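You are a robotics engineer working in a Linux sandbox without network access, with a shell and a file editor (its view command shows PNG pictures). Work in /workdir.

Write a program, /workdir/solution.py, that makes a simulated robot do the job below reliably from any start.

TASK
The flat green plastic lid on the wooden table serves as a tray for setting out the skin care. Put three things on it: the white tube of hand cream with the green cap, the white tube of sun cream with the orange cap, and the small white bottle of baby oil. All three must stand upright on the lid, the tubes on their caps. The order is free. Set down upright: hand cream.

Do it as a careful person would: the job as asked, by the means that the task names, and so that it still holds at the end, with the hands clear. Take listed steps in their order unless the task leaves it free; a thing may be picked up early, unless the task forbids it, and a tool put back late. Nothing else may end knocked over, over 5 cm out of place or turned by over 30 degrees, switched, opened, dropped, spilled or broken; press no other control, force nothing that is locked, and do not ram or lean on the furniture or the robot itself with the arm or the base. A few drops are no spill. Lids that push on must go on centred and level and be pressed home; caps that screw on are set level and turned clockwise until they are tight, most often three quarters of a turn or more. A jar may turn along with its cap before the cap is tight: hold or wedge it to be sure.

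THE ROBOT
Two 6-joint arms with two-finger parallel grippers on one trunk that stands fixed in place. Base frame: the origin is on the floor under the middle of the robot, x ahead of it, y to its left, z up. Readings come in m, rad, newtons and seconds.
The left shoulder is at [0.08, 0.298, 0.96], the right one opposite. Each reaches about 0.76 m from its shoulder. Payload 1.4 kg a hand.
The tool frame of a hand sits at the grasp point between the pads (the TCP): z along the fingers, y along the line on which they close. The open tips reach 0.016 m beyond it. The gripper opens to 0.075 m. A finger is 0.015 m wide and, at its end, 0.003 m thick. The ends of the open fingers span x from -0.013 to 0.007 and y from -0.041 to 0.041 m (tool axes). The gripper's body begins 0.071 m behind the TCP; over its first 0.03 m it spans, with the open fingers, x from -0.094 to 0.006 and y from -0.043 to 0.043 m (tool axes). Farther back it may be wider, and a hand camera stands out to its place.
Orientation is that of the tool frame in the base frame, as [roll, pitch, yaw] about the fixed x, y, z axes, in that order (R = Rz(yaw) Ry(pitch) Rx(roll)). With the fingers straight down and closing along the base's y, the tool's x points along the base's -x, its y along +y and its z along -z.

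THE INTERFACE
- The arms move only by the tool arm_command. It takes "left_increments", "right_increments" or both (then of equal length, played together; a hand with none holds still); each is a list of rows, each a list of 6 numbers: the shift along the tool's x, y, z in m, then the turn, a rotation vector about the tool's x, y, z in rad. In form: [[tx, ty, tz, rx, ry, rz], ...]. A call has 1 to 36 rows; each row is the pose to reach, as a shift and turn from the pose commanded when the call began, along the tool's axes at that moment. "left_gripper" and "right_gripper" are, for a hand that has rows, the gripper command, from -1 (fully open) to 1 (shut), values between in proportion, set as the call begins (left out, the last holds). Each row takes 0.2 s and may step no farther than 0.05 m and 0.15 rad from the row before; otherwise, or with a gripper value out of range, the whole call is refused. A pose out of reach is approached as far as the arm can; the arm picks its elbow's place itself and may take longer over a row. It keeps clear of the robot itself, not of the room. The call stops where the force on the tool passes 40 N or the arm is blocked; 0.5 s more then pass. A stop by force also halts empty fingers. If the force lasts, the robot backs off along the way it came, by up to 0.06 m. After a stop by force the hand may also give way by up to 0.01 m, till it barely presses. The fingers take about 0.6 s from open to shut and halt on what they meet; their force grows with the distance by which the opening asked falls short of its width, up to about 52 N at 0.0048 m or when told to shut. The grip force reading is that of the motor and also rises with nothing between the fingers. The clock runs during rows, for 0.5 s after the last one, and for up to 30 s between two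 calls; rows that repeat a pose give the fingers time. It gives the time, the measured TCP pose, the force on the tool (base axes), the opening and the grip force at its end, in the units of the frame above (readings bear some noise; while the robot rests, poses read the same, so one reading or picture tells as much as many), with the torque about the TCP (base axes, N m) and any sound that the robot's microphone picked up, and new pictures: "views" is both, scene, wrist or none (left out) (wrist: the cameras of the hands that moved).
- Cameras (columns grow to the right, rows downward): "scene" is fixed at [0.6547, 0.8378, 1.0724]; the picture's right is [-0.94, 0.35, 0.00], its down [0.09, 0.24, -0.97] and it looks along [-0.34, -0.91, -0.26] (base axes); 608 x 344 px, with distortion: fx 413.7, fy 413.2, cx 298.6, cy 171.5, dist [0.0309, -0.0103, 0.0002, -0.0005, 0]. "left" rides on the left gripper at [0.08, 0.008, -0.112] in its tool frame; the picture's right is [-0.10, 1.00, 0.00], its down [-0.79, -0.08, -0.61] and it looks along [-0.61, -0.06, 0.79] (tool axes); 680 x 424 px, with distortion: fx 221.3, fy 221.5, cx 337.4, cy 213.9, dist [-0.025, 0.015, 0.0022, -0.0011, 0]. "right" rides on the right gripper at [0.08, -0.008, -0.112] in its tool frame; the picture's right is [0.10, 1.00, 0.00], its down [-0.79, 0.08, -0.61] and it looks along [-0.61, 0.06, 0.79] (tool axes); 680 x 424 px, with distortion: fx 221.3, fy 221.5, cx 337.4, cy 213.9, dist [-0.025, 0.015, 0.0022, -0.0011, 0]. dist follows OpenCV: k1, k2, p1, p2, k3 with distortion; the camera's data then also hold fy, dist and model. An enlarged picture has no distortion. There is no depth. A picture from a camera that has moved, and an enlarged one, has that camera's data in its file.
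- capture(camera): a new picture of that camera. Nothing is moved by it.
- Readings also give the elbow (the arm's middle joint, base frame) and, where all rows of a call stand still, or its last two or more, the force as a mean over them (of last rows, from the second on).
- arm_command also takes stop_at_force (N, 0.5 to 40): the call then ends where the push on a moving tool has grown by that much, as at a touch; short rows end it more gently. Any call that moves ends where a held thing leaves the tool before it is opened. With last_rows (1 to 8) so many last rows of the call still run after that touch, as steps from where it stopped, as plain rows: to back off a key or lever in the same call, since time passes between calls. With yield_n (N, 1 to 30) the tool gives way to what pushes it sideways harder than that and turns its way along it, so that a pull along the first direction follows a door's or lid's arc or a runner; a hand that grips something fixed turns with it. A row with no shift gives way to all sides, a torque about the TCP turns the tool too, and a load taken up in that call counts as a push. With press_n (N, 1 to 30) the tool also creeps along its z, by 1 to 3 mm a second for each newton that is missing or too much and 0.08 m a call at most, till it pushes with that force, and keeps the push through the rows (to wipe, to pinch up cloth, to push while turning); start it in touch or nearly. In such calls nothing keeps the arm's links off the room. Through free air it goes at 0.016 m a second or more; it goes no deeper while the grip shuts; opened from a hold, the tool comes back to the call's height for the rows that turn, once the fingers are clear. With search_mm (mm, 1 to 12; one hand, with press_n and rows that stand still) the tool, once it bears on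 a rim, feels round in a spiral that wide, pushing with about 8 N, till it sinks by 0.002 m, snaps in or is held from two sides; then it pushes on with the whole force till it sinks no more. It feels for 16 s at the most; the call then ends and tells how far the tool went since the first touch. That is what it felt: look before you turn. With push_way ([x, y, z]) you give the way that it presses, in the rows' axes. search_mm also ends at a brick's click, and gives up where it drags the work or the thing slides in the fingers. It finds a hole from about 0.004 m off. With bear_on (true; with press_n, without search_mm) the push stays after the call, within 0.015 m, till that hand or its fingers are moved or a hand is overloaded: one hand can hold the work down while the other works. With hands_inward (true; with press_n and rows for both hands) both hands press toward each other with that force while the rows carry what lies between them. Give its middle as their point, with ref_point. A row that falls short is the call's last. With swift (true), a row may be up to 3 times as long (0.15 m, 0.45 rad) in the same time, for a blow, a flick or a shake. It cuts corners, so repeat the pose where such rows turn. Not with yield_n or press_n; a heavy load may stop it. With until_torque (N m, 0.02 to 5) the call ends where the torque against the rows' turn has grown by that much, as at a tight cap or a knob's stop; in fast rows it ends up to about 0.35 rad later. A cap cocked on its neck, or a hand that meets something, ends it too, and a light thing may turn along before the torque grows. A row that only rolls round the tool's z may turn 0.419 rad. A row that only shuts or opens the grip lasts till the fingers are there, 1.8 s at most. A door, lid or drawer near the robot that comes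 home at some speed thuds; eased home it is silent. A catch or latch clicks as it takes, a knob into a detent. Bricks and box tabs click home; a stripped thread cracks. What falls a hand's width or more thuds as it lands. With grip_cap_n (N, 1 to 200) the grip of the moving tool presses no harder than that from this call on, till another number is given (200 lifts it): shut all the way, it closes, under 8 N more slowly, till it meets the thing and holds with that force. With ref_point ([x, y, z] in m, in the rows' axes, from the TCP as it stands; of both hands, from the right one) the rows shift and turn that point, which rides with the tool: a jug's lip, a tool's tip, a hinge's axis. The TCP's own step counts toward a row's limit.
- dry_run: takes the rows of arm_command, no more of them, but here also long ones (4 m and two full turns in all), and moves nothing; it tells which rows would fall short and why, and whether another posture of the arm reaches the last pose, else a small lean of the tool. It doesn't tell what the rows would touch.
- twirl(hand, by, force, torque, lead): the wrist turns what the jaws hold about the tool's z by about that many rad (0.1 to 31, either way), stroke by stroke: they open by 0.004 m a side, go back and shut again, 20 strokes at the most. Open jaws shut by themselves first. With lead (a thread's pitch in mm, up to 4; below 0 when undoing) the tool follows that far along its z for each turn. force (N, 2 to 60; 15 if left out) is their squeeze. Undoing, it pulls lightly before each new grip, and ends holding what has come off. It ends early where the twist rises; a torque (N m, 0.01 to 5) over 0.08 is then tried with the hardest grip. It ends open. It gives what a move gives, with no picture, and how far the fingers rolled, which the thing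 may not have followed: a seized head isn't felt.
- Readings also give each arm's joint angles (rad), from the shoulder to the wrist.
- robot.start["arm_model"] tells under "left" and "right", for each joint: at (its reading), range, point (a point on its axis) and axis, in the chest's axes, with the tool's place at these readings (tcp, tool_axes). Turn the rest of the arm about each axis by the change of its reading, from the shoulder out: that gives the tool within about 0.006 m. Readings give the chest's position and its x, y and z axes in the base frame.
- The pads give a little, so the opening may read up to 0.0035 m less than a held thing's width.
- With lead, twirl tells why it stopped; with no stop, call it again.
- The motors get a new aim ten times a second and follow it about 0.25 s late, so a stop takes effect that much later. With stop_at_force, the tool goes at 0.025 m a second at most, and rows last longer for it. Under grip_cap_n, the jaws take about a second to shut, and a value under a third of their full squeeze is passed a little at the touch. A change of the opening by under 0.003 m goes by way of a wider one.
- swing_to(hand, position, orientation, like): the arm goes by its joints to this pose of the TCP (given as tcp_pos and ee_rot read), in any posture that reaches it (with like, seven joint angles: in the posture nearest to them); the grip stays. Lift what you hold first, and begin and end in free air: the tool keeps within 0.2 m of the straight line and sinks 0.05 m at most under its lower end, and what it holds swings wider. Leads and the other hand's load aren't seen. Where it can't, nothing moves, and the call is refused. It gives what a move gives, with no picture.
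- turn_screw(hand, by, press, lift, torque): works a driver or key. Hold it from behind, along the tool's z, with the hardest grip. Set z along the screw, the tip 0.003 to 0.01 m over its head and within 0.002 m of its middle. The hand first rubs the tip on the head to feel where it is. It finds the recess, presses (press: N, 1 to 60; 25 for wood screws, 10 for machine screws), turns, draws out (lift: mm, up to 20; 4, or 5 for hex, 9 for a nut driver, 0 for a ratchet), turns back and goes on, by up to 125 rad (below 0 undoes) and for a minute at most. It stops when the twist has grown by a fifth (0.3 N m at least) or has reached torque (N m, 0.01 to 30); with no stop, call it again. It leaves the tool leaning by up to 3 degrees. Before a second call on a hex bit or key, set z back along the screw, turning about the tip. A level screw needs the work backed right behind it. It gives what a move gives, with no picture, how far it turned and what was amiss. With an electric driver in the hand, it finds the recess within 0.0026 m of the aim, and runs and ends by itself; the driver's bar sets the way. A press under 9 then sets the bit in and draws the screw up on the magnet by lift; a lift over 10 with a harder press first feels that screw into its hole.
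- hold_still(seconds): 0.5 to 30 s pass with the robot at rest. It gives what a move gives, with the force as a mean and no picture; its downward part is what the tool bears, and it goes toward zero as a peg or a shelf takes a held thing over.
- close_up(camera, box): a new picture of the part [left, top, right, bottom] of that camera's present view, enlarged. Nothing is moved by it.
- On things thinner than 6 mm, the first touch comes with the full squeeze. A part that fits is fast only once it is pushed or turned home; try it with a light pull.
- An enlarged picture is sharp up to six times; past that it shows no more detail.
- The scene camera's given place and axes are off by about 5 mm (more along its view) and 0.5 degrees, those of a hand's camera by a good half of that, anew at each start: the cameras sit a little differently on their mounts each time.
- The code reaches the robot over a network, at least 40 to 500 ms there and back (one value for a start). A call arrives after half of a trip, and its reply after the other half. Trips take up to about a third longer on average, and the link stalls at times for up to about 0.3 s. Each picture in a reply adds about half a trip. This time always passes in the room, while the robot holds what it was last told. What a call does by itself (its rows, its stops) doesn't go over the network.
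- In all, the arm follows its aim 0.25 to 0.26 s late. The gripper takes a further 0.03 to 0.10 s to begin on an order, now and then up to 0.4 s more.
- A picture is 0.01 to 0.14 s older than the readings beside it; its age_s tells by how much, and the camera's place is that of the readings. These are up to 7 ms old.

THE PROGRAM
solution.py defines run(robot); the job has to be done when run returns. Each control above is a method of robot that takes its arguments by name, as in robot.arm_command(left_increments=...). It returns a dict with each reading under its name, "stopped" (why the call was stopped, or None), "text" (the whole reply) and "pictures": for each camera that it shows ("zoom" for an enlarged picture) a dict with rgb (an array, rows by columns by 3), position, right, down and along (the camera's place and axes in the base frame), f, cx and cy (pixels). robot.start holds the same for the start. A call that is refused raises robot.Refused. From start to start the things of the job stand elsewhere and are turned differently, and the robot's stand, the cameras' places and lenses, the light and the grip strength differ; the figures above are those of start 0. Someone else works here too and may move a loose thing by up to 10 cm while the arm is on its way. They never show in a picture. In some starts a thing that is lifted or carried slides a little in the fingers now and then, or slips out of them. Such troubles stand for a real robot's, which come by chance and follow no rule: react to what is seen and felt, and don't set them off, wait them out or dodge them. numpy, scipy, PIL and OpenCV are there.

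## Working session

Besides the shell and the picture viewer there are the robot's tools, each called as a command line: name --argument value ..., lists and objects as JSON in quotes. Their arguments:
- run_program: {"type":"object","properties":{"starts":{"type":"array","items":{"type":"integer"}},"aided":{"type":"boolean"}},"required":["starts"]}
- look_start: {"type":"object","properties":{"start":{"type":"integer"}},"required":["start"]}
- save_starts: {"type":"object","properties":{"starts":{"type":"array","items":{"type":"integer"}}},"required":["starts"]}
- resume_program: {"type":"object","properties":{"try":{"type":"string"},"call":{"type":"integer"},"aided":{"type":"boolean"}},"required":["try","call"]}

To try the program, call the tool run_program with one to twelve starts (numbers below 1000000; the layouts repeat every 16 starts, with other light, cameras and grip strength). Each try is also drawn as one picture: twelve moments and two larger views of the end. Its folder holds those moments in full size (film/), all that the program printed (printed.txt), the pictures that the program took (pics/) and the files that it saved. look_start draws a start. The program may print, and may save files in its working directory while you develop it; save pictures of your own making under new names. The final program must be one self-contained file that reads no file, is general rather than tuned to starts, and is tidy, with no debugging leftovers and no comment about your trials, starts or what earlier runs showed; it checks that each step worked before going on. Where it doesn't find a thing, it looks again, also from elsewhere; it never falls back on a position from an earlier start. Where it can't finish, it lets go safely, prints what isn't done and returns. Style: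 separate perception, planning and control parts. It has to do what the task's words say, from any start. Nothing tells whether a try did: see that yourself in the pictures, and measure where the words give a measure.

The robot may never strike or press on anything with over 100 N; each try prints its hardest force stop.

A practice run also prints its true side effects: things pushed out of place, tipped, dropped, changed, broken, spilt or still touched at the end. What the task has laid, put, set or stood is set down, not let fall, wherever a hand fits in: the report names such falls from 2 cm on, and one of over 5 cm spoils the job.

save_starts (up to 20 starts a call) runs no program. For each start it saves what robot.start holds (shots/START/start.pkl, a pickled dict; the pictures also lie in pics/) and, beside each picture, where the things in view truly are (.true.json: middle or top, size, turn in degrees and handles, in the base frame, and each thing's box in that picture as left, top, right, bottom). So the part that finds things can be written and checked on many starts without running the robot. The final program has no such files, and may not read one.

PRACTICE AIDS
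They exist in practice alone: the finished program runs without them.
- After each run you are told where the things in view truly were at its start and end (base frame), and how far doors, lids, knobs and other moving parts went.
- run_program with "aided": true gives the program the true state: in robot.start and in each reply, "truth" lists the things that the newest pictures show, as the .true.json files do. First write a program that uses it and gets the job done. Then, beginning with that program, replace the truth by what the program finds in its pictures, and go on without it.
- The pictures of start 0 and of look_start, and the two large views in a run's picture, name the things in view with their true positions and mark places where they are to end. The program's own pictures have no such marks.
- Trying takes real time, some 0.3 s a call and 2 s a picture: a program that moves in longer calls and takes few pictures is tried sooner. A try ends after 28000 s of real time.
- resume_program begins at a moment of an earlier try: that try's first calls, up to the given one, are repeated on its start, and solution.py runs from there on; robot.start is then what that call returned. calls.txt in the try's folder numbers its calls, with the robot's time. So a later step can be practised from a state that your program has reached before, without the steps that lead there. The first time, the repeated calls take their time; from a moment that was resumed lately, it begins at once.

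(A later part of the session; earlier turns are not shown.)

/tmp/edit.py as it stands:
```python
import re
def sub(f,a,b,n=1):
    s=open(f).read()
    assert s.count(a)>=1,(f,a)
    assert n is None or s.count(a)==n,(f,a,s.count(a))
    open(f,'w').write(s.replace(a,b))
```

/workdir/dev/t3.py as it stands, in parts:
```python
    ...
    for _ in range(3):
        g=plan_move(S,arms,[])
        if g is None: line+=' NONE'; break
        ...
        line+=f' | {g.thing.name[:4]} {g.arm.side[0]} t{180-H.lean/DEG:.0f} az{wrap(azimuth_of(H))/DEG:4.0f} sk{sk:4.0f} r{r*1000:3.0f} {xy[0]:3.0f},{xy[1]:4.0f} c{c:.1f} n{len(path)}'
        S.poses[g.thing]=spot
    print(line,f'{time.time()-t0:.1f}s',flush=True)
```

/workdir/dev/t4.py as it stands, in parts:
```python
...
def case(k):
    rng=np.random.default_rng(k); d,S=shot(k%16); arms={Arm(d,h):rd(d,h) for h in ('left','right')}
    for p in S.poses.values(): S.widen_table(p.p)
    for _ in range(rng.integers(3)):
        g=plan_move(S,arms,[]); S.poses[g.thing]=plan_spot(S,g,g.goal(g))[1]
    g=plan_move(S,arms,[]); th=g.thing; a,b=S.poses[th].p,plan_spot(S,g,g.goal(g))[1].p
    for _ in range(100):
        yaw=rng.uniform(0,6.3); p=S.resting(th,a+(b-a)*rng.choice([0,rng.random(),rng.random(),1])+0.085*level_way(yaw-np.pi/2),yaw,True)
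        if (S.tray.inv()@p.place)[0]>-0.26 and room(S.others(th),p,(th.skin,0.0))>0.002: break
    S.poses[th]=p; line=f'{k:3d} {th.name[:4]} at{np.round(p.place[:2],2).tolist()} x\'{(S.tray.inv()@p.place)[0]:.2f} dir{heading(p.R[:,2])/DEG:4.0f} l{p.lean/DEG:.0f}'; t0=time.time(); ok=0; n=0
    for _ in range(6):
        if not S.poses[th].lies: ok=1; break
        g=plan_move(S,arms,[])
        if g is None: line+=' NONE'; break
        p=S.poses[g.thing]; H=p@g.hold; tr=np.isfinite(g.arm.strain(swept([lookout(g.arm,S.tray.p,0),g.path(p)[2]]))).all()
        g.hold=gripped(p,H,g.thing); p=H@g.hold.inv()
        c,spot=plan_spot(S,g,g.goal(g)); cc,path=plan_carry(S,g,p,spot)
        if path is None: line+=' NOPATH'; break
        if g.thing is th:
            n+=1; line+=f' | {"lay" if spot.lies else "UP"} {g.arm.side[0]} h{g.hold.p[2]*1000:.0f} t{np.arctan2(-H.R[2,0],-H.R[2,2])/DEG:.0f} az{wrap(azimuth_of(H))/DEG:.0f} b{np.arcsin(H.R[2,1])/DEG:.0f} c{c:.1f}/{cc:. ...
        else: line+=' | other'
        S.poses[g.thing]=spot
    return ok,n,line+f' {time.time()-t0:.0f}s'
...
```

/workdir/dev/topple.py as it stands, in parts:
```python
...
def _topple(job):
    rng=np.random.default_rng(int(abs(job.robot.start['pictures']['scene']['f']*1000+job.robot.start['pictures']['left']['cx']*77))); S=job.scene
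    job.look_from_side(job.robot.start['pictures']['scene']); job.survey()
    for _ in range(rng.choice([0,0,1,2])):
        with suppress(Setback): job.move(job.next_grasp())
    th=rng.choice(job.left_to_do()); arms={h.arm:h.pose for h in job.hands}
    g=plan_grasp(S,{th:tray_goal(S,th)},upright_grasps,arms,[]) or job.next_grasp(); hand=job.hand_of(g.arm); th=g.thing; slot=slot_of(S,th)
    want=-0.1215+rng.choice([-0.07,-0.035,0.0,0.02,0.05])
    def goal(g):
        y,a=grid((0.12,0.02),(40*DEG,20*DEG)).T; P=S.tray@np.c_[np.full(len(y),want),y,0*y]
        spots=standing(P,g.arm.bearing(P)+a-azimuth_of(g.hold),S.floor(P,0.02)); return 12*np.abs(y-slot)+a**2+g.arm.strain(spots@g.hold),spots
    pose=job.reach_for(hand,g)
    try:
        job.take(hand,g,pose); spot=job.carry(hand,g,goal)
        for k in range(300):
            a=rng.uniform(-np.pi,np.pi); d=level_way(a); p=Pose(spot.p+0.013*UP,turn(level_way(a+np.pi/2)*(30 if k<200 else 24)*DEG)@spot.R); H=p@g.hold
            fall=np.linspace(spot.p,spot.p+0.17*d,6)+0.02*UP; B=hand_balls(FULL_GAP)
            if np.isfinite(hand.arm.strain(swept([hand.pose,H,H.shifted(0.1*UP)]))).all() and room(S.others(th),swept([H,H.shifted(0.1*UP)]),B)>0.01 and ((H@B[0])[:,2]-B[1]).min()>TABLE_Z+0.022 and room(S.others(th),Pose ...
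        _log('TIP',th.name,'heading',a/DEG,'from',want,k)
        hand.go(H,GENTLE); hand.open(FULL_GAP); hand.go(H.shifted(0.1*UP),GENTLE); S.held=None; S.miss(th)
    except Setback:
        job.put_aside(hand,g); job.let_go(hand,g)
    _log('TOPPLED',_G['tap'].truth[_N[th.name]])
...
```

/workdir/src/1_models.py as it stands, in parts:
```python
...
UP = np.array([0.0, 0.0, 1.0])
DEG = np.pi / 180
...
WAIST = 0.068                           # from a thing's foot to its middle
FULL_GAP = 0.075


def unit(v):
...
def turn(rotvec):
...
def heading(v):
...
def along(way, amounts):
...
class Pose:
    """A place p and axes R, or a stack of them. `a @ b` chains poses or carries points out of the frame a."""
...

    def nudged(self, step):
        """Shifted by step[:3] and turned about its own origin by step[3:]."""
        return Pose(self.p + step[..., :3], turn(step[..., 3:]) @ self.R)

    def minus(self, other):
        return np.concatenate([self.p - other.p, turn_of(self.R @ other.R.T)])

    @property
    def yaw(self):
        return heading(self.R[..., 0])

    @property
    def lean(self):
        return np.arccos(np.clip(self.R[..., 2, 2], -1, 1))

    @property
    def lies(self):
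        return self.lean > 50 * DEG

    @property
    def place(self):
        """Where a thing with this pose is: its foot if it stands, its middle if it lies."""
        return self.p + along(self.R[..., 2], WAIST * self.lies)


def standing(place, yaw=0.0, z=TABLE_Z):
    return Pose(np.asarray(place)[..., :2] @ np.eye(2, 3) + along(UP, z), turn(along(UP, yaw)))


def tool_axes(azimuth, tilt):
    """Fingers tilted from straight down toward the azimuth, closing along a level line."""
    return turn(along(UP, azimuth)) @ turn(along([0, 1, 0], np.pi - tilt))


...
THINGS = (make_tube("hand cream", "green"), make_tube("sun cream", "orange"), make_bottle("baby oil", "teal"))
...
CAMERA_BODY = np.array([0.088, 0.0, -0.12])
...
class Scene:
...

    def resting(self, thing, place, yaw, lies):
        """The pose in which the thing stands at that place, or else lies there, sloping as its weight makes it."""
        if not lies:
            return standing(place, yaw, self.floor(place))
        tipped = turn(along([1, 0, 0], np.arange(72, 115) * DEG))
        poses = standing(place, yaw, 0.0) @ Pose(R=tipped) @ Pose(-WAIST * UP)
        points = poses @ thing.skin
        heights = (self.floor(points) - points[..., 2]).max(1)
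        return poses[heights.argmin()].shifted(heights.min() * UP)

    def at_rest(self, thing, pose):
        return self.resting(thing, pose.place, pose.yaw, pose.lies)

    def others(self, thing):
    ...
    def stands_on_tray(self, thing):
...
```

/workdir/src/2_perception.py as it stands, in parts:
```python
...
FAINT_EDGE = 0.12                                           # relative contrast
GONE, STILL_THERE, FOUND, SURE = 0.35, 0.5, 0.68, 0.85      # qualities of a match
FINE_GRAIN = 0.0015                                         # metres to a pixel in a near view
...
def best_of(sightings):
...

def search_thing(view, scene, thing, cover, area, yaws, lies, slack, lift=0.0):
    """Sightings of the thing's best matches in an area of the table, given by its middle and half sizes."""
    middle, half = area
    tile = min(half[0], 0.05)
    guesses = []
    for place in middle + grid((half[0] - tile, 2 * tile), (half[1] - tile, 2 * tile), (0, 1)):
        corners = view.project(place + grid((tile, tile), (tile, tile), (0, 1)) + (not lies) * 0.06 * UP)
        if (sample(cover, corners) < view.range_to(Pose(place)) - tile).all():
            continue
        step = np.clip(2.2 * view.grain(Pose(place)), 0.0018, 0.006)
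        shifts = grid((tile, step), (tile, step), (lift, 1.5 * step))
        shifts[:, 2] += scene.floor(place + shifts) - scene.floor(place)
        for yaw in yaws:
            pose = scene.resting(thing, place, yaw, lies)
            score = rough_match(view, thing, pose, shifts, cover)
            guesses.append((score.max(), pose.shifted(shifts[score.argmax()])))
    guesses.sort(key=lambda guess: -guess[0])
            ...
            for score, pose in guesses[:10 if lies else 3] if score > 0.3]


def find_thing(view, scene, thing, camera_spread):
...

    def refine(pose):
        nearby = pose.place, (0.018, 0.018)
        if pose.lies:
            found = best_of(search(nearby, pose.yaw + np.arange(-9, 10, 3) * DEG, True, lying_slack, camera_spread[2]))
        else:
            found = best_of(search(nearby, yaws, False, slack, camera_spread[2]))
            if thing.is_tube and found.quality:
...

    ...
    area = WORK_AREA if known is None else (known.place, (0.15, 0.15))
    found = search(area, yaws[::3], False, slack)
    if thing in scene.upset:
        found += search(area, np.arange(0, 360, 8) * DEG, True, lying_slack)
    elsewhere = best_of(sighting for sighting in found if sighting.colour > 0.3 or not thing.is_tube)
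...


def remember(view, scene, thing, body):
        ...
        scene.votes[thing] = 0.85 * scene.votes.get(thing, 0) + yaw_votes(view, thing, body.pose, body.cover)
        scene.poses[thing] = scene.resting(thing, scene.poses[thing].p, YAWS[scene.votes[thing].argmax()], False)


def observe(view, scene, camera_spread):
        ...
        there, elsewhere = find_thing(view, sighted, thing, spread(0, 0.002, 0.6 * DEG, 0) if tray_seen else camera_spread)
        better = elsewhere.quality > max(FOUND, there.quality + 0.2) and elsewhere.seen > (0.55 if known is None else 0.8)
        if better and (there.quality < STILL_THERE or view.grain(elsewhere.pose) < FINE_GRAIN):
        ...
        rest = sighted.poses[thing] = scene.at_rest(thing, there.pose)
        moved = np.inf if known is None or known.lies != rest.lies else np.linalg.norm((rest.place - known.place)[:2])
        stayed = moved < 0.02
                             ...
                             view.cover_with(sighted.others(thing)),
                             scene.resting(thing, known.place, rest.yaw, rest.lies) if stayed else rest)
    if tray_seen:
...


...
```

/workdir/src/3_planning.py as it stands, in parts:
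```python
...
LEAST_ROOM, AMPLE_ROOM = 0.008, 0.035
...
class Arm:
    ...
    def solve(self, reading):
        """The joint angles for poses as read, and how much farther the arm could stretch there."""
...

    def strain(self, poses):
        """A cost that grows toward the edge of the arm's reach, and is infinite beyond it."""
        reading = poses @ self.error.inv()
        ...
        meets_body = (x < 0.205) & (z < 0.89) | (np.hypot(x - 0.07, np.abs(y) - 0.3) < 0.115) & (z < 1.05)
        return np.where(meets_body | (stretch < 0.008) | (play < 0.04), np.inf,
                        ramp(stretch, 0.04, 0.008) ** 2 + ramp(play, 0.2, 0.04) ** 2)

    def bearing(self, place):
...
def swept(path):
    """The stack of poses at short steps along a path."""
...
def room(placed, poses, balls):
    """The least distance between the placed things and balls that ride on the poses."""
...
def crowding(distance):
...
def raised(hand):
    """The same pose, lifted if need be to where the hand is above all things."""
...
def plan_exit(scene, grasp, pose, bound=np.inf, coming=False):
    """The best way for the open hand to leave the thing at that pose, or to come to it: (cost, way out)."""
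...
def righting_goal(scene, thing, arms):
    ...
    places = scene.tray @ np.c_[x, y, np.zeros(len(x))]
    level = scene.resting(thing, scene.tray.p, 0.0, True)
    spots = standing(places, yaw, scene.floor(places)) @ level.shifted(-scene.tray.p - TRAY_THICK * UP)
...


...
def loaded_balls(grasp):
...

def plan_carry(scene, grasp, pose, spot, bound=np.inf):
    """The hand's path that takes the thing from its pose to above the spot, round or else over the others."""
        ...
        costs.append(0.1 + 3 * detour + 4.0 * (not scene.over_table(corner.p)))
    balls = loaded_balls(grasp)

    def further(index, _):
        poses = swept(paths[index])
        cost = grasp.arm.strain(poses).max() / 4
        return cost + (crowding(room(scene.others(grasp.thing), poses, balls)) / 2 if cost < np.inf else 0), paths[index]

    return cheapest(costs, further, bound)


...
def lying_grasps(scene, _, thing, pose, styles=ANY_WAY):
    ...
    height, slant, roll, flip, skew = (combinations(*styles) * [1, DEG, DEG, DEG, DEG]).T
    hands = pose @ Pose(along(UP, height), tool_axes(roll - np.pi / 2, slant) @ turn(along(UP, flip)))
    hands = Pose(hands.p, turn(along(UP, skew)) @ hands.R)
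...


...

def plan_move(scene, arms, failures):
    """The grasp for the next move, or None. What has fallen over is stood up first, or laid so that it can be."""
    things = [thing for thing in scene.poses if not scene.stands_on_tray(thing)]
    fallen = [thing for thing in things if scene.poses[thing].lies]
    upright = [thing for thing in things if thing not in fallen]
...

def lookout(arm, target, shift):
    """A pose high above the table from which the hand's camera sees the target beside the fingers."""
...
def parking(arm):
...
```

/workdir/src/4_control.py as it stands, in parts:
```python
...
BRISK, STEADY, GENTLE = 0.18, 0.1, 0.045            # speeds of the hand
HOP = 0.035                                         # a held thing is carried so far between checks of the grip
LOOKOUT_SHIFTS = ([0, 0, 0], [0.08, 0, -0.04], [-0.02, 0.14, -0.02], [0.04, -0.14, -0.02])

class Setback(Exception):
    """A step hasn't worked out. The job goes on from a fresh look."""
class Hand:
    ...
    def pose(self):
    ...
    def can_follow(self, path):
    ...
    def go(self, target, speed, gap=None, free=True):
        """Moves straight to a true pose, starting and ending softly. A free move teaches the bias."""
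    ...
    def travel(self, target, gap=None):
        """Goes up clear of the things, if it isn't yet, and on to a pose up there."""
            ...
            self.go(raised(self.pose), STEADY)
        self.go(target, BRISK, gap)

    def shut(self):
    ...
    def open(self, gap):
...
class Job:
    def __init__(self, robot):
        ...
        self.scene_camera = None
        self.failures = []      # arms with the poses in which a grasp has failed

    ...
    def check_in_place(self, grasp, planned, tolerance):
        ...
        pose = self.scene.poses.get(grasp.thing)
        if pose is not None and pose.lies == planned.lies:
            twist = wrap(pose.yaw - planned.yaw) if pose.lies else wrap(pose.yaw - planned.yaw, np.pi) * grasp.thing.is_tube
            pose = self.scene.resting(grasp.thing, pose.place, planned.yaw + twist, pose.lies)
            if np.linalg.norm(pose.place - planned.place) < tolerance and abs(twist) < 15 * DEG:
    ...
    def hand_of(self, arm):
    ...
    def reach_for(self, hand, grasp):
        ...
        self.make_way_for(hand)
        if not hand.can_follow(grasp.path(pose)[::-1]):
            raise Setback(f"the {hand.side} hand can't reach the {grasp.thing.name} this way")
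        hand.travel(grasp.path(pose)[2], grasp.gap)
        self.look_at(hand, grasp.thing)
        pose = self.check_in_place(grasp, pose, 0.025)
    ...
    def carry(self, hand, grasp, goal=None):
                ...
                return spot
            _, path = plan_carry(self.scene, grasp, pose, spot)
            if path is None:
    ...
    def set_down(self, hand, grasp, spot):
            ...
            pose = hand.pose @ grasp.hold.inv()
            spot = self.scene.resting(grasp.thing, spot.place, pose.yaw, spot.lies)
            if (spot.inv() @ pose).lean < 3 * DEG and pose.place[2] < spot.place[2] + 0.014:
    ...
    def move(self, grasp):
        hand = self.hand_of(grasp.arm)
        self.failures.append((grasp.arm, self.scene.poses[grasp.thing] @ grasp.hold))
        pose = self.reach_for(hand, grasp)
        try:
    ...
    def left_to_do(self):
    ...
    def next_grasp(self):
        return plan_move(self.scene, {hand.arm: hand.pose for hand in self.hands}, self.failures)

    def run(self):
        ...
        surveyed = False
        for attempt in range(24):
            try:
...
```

View /workdir/dev/z.png

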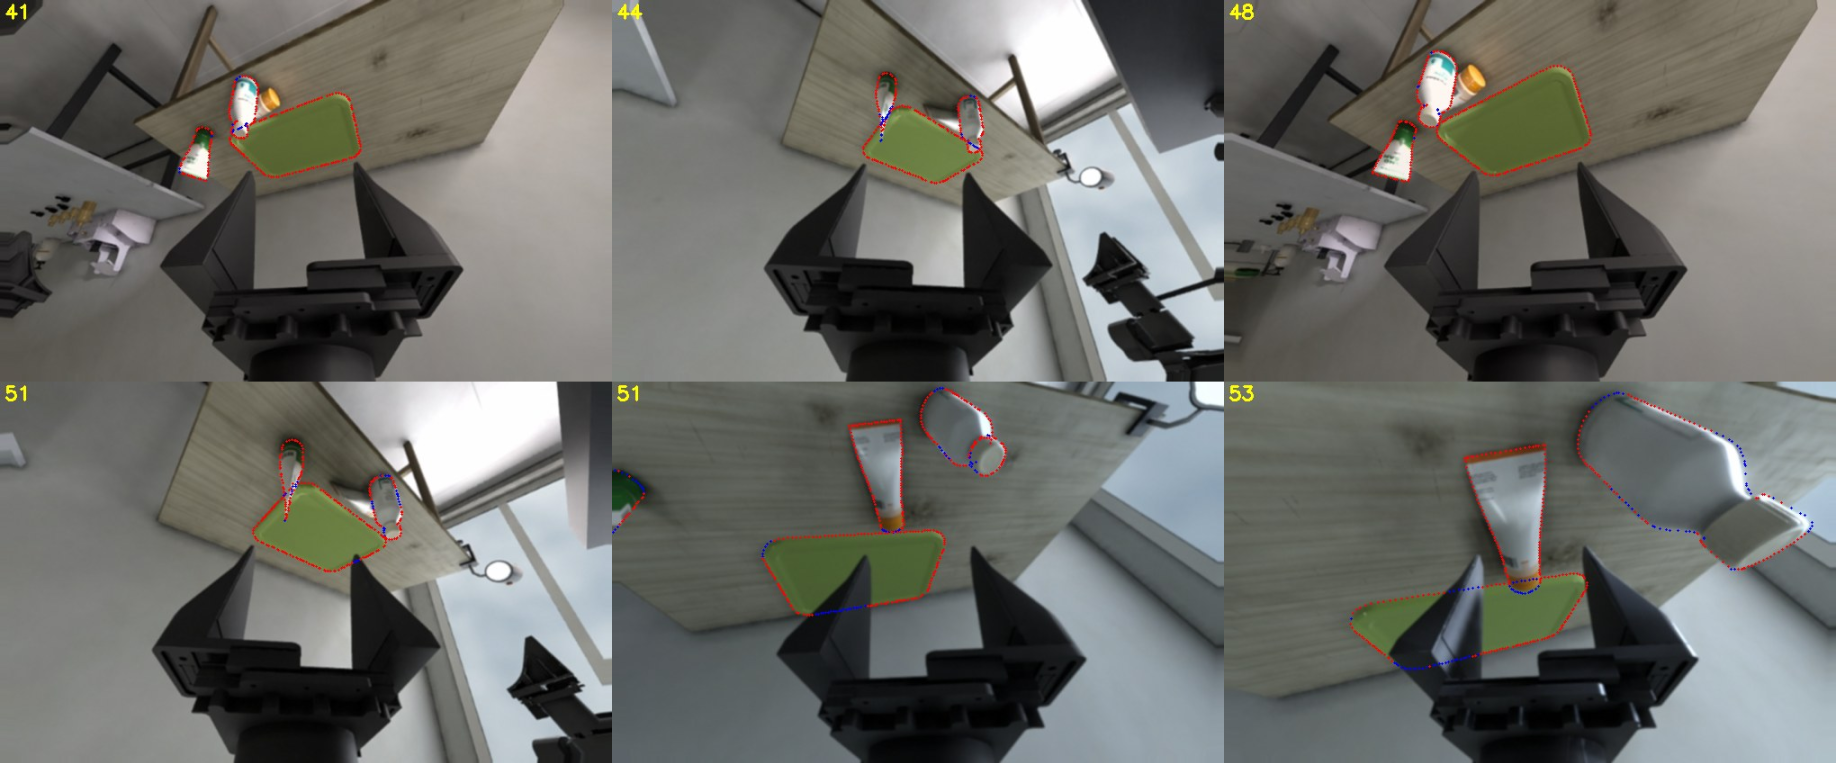

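```bash
cd /workdir && export OMP_NUM_THREADS=1 OPENBLAS_NUM_THREADS=1; show(){ echo "#### $1"; sed -n '/TIP/,$p' runs/015_start$1/log.txt | grep -v "  go r \[\(300\|290\)\|  go l \[\(300\|290\)" | sed 's/ miss\[.*gap/ gap/; s/ tray=1 d\[[^]]*\]//' | cut -c1-${3:-200}; }; show 4 | tail -22 | head -12; show 7 | grep -B12 -A3 SETBACK;  show 2 | grep -B8 -A1 SETBACK
cat > /tmp/e6.py <<'E'
exec(open('/tmp/edit.py').read())
f='src/1_models.py'
sub(f,"""FULL_GAP = 0.075
""","""FULL_GAP = 0.075
UPRIGHT, FLAT, ON_EDGE = range(3)       # postures; only a tube can lie on its edge
""")
a=open(f).read(); i=a.index("    @property\n    def yaw"); j=a.index("def standing")
a=a[:i]+'''    @property
    def lean(self):
        return np.arccos(np.clip(self.R[..., 2, 2], -1, 1))

    # The rest tells about a thing that has this pose.

    @property
    def lies(self):
        return self.lean > 50 * DEG

    @property
    def posture(self):
        return np.where(self.lies, np.where(np.abs(self.R[..., 2, 0]) > 0.7, ON_EDGE, FLAT), UPRIGHT)

    @property
    def place(self):
        """Its foot if it stands, its middle if it lies."""
        return self.p + along(self.R[..., 2], WAIST * self.lies)

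    @property
    def yaw(self):
        """The heading of a level line across it: along its width if it stands."""
        return np.where(self.lies, heading(self.R[..., 2]) + np.pi / 2, heading(self.R[..., 0]))


'''+a[j:]
open(f,'w').write(a)
sub(f,"def resting(self, thing, place, yaw, lies):","def resting(self, thing, place, yaw, posture):")
sub(f,"""        if not lies:
""","""        if posture == UPRIGHT:
""")
sub(f,"np.arange(72, 115) * DEG))","np.arange(72, 115) * DEG)) @ turn(UP * np.pi / 2 * (posture == ON_EDGE))")
sub(f,"pose.yaw, pose.lies)","pose.yaw, pose.posture)")
f='src/2_perception.py'
sub(f,"area, yaws, lies, slack","area, yaws, posture, slack")
sub(f,"""    middle, half = area
""","""    (middle, half), lies = area, posture != UPRIGHT
""")
sub(f,"place, yaw, lies)","place, yaw, posture)")
sub(f,"""            found = best_of(search(nearby, pose.yaw + np.arange(-9, 10, 3) * DEG, True, lying_slack, camera_spread[2]))
""","""            found = search_lying(nearby, pose.yaw + np.arange(-9, 10, 3) * DEG, camera_spread[2])
""")
sub(f,"""    def refine(pose):
""","""    def search_lying(area, yaws, lift=0.0):
        return [sighting for posture in (FLAT, ON_EDGE)[:1 + thing.is_tube]
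                for sighting in search(area, yaws, posture, lying_slack, lift)]

    def refine(pose):
""")
sub(f,"found = search_lying(nearby, pose.yaw + np.arange(-9, 10, 3) * DEG, camera_spread[2])","found = best_of(search_lying(nearby, pose.yaw + np.arange(-9, 10, 3) * DEG, camera_spread[2]))")
sub(f,"yaws, False, slack","yaws, UPRIGHT, slack")
sub(f,"yaws[::3], False, slack","yaws[::3], UPRIGHT, slack")
sub(f,"search(area, np.arange(0, 360, 8) * DEG, True, lying_slack)","search_lying(area, np.arange(0, 360, 8) * DEG)")
sub(f,"argmax()], False)","argmax()], UPRIGHT)")
sub(f,"known.lies != rest.lies","known.posture != rest.posture")
sub(f,"rest.yaw, rest.lies)","rest.yaw, rest.posture)")
sub(f,"""        better = elsewhere.quality > max(FOUND, there.quality + 0.2) and""","""        bar = FOUND_LYING if elsewhere.quality and elsewhere.pose.lies else FOUND
        better = elsewhere.quality > max(bar, there.quality + 0.2) and""")
sub(f,"GONE, STILL_THERE, FOUND, SURE = 0.35, 0.5, 0.68, 0.85      # qualities of a match","GONE, STILL_THERE, FOUND, FOUND_LYING, SURE = 0.35, 0.5, 0.68, 0.77, 0.85    # qualities of a match")
f='src/3_planning.py'
sub(f,"scene.tray.p, 0.0, True)","scene.tray.p, 0.0, scene.poses[thing].posture)")
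sub(f,"tool_axes(roll - np.pi / 2, slant)","tool_axes(heading(-pose.R[2]) + roll, slant)")
sub(f,'''def plan_move(scene, arms, failures):
    """The grasp for the next move, or None. What has fallen over is stood up first, or laid so that it can be."""
    things = [thing for thing in scene.poses if not scene.stands_on_tray(thing)]
''','''def plan_move(scene, things, arms, failures):
    """The grasp for the next move, or None. What has fallen over is stood up first, or laid so that it can be."""
''')
sub(f,'''def lookout(''','''def plan_travel(arm, start, end):
    """The free hand's path between two poses above the things: straight, or by a pose in which the wrist is untwisted."""
    middle = (start.p + end.p) / 2
    for path in ([end], [raised(Pose(middle, tool_axes(arm.bearing(middle), 30 * DEG))), end], [parking(arm), end]):
        if (arm.strain(swept([start] + path))[2:] < np.inf).all():
            return path
    return [end]


def lookout(''')
f='src/4_control.py'
sub(f,"pose.lies == planned.lies","pose.posture == planned.posture")
sub(f,"planned.yaw + twist, pose.lies)","planned.yaw + twist, pose.posture)")
sub(f,"pose.yaw, spot.lies)","pose.yaw, spot.posture)")
sub(f,"""        self.go(target, BRISK, gap)
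""","""        for corner in plan_travel(self.arm, self.pose, target):
            self.go(corner, BRISK, gap)
""")
sub(f,"""        if not hand.can_follow(grasp.path(pose)[::-1]):
            raise Setback(f"the {hand.side} hand can't reach the {grasp.thing.name} this way")
        hand.travel(grasp.path(pose)[2], grasp.gap)
""","""        at, clear, above = grasp.path(pose)
        if not hand.can_follow(plan_travel(hand.arm, hand.pose, above) + [clear, at]):
            raise Setback(f"the {hand.side} hand can't reach the {grasp.thing.name} this way")
        hand.travel(above, grasp.gap)
""")
sub(f,"""        return plan_move(self.scene, {hand""","""        things = [thing for thing in self.left_to_do() if thing in self.scene.poses and self.tries[thing] < MOST_TRIES]
        return plan_move(self.scene, things, {hand""")
sub(f,"""        self.failures = [] ""","""        self.tries = dict.fromkeys(THINGS, 0)
        self.failures = [] """)
sub(f,"""        hand = self.hand_of(grasp.arm)
""","""        hand = self.hand_of(grasp.arm)
        self.tries[grasp.thing] += 1
""")
sub(f,"LOOKOUT_SHIFTS =","MOST_TRIES = 10                                     # for each thing\nLOOKOUT_SHIFTS =")
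sub(f,"for attempt in range(24):","for attempt in range(2 * MOST_TRIES * len(THINGS) + 4):")
for f in ('dev/t3.py','dev/t4.py'):
    sub(f,"plan_move(S,arms,[])","plan_move(S,[t for t in S.poses if not S.stands_on_tray(t)],arms,[])",None)
sub('dev/t4.py',"yaw,True)","yaw,FLAT+(th.is_tube and k%3==0))")
sub('dev/t4.py',"tr=np.isfinite(g.arm.strain(swept([lookout(g.arm,S.tray.p,0),g.path(p)[2]]))).all()","tr=np.isfinite(g.arm.strain(swept([arms[g.arm]]+plan_travel(g.arm,arms[g.arm],g.path(p)[2])))).all()")
sub('dev/t4.py',"        S.poses[g.thing]=spot\n","        S.poses[g.thing]=spot; g.way_out=plan_exit(S,g,spot)[1]; arms[g.arm]=g.path(spot)[2]\n")
sub('dev/topple.py',"rng=np.random.default_rng(int(abs(job.robot.start['pictures']['scene']['f']*1000+job.robot.start['pictures']['left']['cx']*77)))","rng=np.random.default_rng(int(job.robot.start['pictures']['scene']['rgb'].sum()))")
E
python3 /tmp/e6.py;  timeout 250 python3 dev/t4.py 0 48 q; dev/build.sh topple
```

```text
 96  439.7 look left | hand 1.12/0.8 e[1 0]2 | sun  0.39/0.6 ? e[-62 59]-81 LIES101/98 || held q0.79 z-1 lean1.3 hold[5 -3 117] t35 TRUE z-1 tilt2
 96  439.7 SETBACK no way to a free spot for the baby oil
 96  439.7 == put_aside
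 96  439.7 == carry
 97  439.7 look left | hand 1.14/0.9 e[1 2]2 | sun  0.40/0.5/0.52 ? e[-62 59]-81 LIES101/99 || held q1.04 z4 lean1.5 hold[7 -13 117] t35 TRUE z-1 tilt1
 97  439.7 SETBACK no way to a free spot for the baby oil
 97  439.7 == carry
 98  439.7 look left | hand 1.15/0.9 e[1 2]2 | sun  0.42/0.5/0.53 ? e[-62 59]-81 LIES101/99 || held q1.04 z4 lean1.4 hold[6 -13 117] t35 TRUE z-1 tilt1
 98  439.7 SETBACK no way to a free spot for the baby oil
 98  439.7 == carry
 99  439.7 look left | hand 1.14/0.9 e[1 2]2 | sun  0.40/0.5 ? e[-62 59]-81 LIES101/99 || held q1.04 z4 lean1.3 hold[6 -12 117] t35 TRUE z-1 tilt1
 99  439.7 SETBACK no way to a free spot for the baby oil
 36   90.1 == reach_for sun cream left out(0.02, 0.065) gap0.075
 39  101.3   go l [430 14 953] az-149 t-36 gap75.0
 40  101.3 look left | hand 0.87/0.6 e[1 3]-1 | sun  1.26/1.0 e[-0 2]-0 LIES101/99 | baby 0.79/1.0 e[0 2]
 41  104.9   go l [426 12 838] az-150 t-36 gap75.0
 42  104.9 look left | hand 0.89/0.5 e[1 2]-1 | sun  1.11/0.8 e[1 2]0 LIES101/99 | baby 0.72/1.0 e[1 1]
 43  109.1   go l [410 1 773] az-149 t-36 gap75.0
 44  109.1 look left | hand 0.92/0.5 e[0 0]-1 | sun  1.02/0.7 e[-0 1]0 LIES101/99 | baby 0.69/0.5 e[1 1]
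 44  109.1 == take
 45  113.7   shut -> 0.0517
 47  116.4   go l [410 4 812] az-149 t-36 gap51.7
 47  116.4 == carry
 48  116.4 look left | hand 0.85/0.5 e[0 3]-1 | baby 0.72/0.5 e[1 1] || held q0.92 z-20 lean100.8 hold[-2 4 65] t65 TRUE z-22 tilt99
 48  116.4 SETBACK no way to a free spot for the sun cream
 48  116.4 == put_aside
 50  122.6   go l [408 8 766] az-149 t-36 gap51.7
 50  122.6 == let_go
 65  143.5 look left | baby 0.51/1.0 e[2 1] LIES94/90
 66  156.2   go l [560 391 781] az70 t1 gap75.0
 67  157.2   go l [560 391 781] az70 t1 gap75.0
 68  158.2   go l [560 391 781] az70 t1 gap75.0
 69  158.2 look left | baby 0.65/1.0/0.65 e[1 0] LIES94/90
 69  158.2 == take
 70  173.1   shut -> 0.0476
 72  176.3    !! arm_command stopped in row 3 (left hand): the held thing left the tool; the commanded pose is now the measured one []
 72  176.3 SETBACK the left hand fell short: stopped in row 3 (left hand): the held thing left the tool; the commanded pose is now the measured one
 72  176.3 == put_aside
 73  178.3 SETBACK what the left hand holds has slid in its fingers
 73  178.3 == let_go
 75  182.9    TRUTH moved baby oil bottle [0.51, 0.381, 0.775] -> [0.501, 0.376, 0.776] 178.0 90
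 75  182.9   go l [549 344 859] az70 t2 gap74.9
 76  182.9 look left | baby 0.09/1.0/0.64 ? -
 76  182.9 SETBACK the baby oil isn't seen where it should be
 77  193.2   go l [544 330 961] az70 t2 gap74.9
  1 sun  at[0.59, 0.05] x'-0.06 dir-107 l101 | lay r h66 t46 az50 b-15 c0.4/0.0 | UP l h67 t-36 az-140 b0 c0.1/0.0 TRAVEL 7s
  2 hand at[0.75, 0.1] x'0.05 dir  18 l101 NONE 4s
  3 hand at[0.51, -0.14] x'-0.14 dir  -5 l84 | lay r h68 t11 az-5 b-0 c0.1/0.0 | UP l h69 t-19 az68 b-15 c0.2/0.0 TRAVEL 7s
 17 hand at[0.68, -0.02] x'0.03 dir -32 l101 NONE 7s
 18 hand at[0.57, 0.01] x'-0.13 dir 169 l84 | lay r h68 t29 az-13 b15 c0.0/0.0 | UP l h69 t-19 az-138 b15 c0.1/0.0 TRAVEL 6s
 19 sun  at[0.44, 0.01] x'-0.21 dir-116 l101 | lay l h45 t-24 az64 b-0 c0.4/0.0 TRAVEL | UP l h67 t-36 az-120 b0 c0.1/0.0 8s
 31 hand at[0.64, -0.07] x'-0.01 dir -66 l110 | other NONE 7s
 33 hand at[0.56, 0.09] x'-0.09 dir 115 l84 | lay l h68 t19 az-46 b15 c0.0/0.2 TRAVEL | UP r h69 t-19 az148 b-15 c0.0/0.0 11s
 34 baby at[0.64, 0.39] x'-0.06 dir  85 l107 | lay l h45 t27 az69 b-14 c3.8/0.2 TRAVEL | UP l h68 t-37 az100 b0 c0.0/0.0 8s
 35 baby at[0.66, 0.31] x'0.01 dir  76 l105 | lay l h68 t39 az59 b-14 c1.7/0.5 TRAVEL | UP l h68 t-31 az80 b0 c0.0/0.0 7s
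 46 hand at[0.67, -0.16] x'0.02 dir -62 l110 | other NONE 5s
ok 44 48 direct 6
1634 solution.py
```

```bash
cd /workdir && export OMP_NUM_THREADS=1 OPENBLAS_NUM_THREADS=1; cat > /tmp/e7.py <<'E'
exec(open('/tmp/edit.py').read())
f='src/3_planning.py'
sub(f,'''    def strain(self, poses):
        """A cost that grows toward the edge of the arm's reach, and is infinite beyond it."""''','''    def strain(self, poses, margin=1.0):
        """A cost that grows toward the edge of the arm's reach, and is infinite within a margin of it."""''')
sub(f,"(stretch < 0.008) | (play < 0.04)","(stretch < 0.008 * margin) | (play < 0.04 * margin)")
sub(f,"def plan_carry(scene, grasp, pose, spot, bound=np.inf):","def plan_carry(scene, grasp, pose, spot, bound=np.inf, margin=1.0):")
sub(f,'''    balls = loaded_balls(grasp)

    def further(index, _):
        poses = swept(paths[index])
        cost = grasp.arm.strain(poses).max() / 4
        return cost + (crowding(room(scene.others(grasp.thing), poses, balls)) / 2 if cost < np.inf else 0), paths[index]
''','''    others, balls = scene.others(grasp.thing), loaded_balls(grasp)
    allowance = max(0.0, LEAST_ROOM + 0.002 - room(others, start[0], balls))    # for a start that is cramped already

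    def further(index, _):
        poses = swept(paths[index])
        cost = grasp.arm.strain(poses, margin).max() / 4
        return cost + (crowding(room(others, poses, balls) + allowance) / 2 if cost < np.inf else 0), paths[index]
''')
sub('src/4_control.py',"plan_carry(self.scene, grasp, pose, spot)","plan_carry(self.scene, grasp, pose, spot, margin=0.2)")
E
python3 /tmp/e7.py; cat > /tmp/d.py <<'E'
exec(open('/workdir/dev/t4.py').read().split("if __name__")[0])
_pt=plan_travel
np.set_printoptions(precision=2)
def plan_travel(arm,a,b):
    p=_pt(arm,a,b); P=swept([a]+p); s=arm.strain(P)
    if not np.isfinite(s).all():
        k=np.flatnonzero(~np.isfinite(s)); print(len(p),len(s),k); j,st=arm.solve(P[k[[0,-1]]]); print(j,st,P[k[0]]@CAMERA_BODY)
    return p
for k in map(int,sys.argv[1:]): print(case(k)[2])
E
timeout 200 python3 /tmp/d.py 1 3 18 19 33 34 35
```

```text
2 35 [0]
[[0.45 0.14 1.48 1.52 1.56 0.45]
 [0.45 0.14 1.48 1.52 1.56 0.45]] [0.1 0.1] [0.2  0.17 1.15]
  1 sun  at[0.59, 0.05] x'-0.06 dir-107 l101 | lay r h66 t46 az50 b-15 c0.4/0.0 | UP l h67 t-36 az-140 b0 c0.1/0.0 TRAVEL 7s
1 22 [0 1]
[[0.47 0.16 1.47 1.52 1.58 0.47]
 [0.47 0.19 1.45 1.51 1.56 0.52]] [0.09 0.09] [0.2  0.16 1.15]
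  3 hand at[0.51, -0.14] x'-0.14 dir  -5 l84 | lay r h68 t11 az-5 b-0 c0.1/0.0 | UP l h69 t-19 az68 b-15 c0.2/0.0 TRAVEL 8s
2 34 [0]
[[0.2  0.13 1.48 1.53 1.58 0.2 ]
 [0.2  0.13 1.48 1.53 1.58 0.2 ]] [0.1 0.1] [0.22 0.24 1.15]
 18 hand at[0.57, 0.01] x'-0.13 dir 169 l84 | lay r h68 t29 az-13 b15 c0.0/0.0 | UP l h69 t-19 az-138 b15 c0.1/0.0 TRAVEL 5s
2 35 [0]
[[0.47 0.16 1.47 1.52 1.58 0.47]
 [0.47 0.16 1.47 1.52 1.58 0.47]] [0.09 0.09] [0.2  0.16 1.15]
 19 sun  at[0.44, 0.01] x'-0.21 dir-116 l101 | lay l h45 t-24 az64 b-0 c0.4/0.0 TRAVEL | UP l h67 t-36 az-120 b0 c0.1/0.0 7s
1 21 [0 1]
[[0.45 0.14 1.48 1.52 1.56 0.45]
 [0.45 0.16 1.46 1.5  1.58 0.41]] [0.1  0.09] [0.2  0.17 1.15]
 33 hand at[0.56, 0.09] x'-0.09 dir 115 l84 | lay l h68 t19 az-46 b15 c0.0/0.2 TRAVEL | UP r h69 t-19 az148 b-15 c0.0/0.0 9s
1 27 [0 1]
[[0.2  0.13 1.48 1.53 1.58 0.2 ]
 [0.18 0.15 1.46 1.5  1.58 0.23]] [0.1  0.09] [0.22 0.24 1.15]
 34 baby at[0.64, 0.39] x'-0.06 dir  85 l107 | lay l h45 t27 az69 b-14 c3.8/0.2 TRAVEL | UP l h68 t-37 az100 b0 c0.0/0.0 7s
1 29 [0 1]
[[0.47 0.16 1.47 1.52 1.58 0.47]
 [0.45 0.18 1.46 1.5  1.59 0.48]] [0.09 0.09] [0.2  0.16 1.15]
 35 baby at[0.66, 0.31] x'0.01 dir  76 l105 | lay l h68 t39 az59 b-14 c1.7/0.5 TRAVEL | UP l h68 t-31 az80 b0 c0.0/0.0 6s
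```

```bash
cd /workdir; ls; wc -l src/*.py dev/*.py; cat dev/build.sh; cat /tmp/edit.py
```

```text
dev
pics
runs
shots
solution.py
src
start0
   328 src/1_models.py
   428 src/2_perception.py
   385 src/3_planning.py
   370 src/4_control.py
    51 dev/bench.py
    20 dev/case.py
    40 dev/col.py
    92 dev/dbg.py
    19 dev/e1.py
     7 dev/e2.py
    28 dev/e3.py
    29 dev/e4.py
    18 dev/fs.py
    22 dev/held.py
    50 dev/kin.py
    38 dev/lib.py
    51 dev/lib2.py
    20 dev/lie0.py
    16 dev/lie1.py
    31 dev/load.py
    34 dev/looks.py
    13 dev/mont.py
   157 dev/per0.py
    22 dev/shape.py
    14 dev/sheet.py
    12 dev/summ.py
    19 dev/t1.py
    27 dev/t2.py
    16 dev/t3.py
    31 dev/t4.py
    13 dev/tab0.py
    32 dev/topple.py
    19 dev/unwrap.py
    21 dev/yaw0.py
    18 dev/yaw1.py
  2491 total
#!/bin/sh
# build.sh [final|topple|shove]
cd /workdir
if [ "$1" = final ]; then cat src/*.py > solution.py; elif [ -n "$1" ]; then cat src/*.py dev/dbg.py dev/$1.py > solution.py; else cat src/*.py dev/dbg.py > solution.py; fi
python3 -m py_compile solution.py && rm -rf __pycache__ && wc -l solution.py
import re
def sub(f,a,b,n=1):
    s=open(f).read()
    assert s.count(a)>=1,(f,a)
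    assert n is None or s.count(a)==n,(f,a,s.count(a))
    open(f,'w').write(s.replace(a,b))
```

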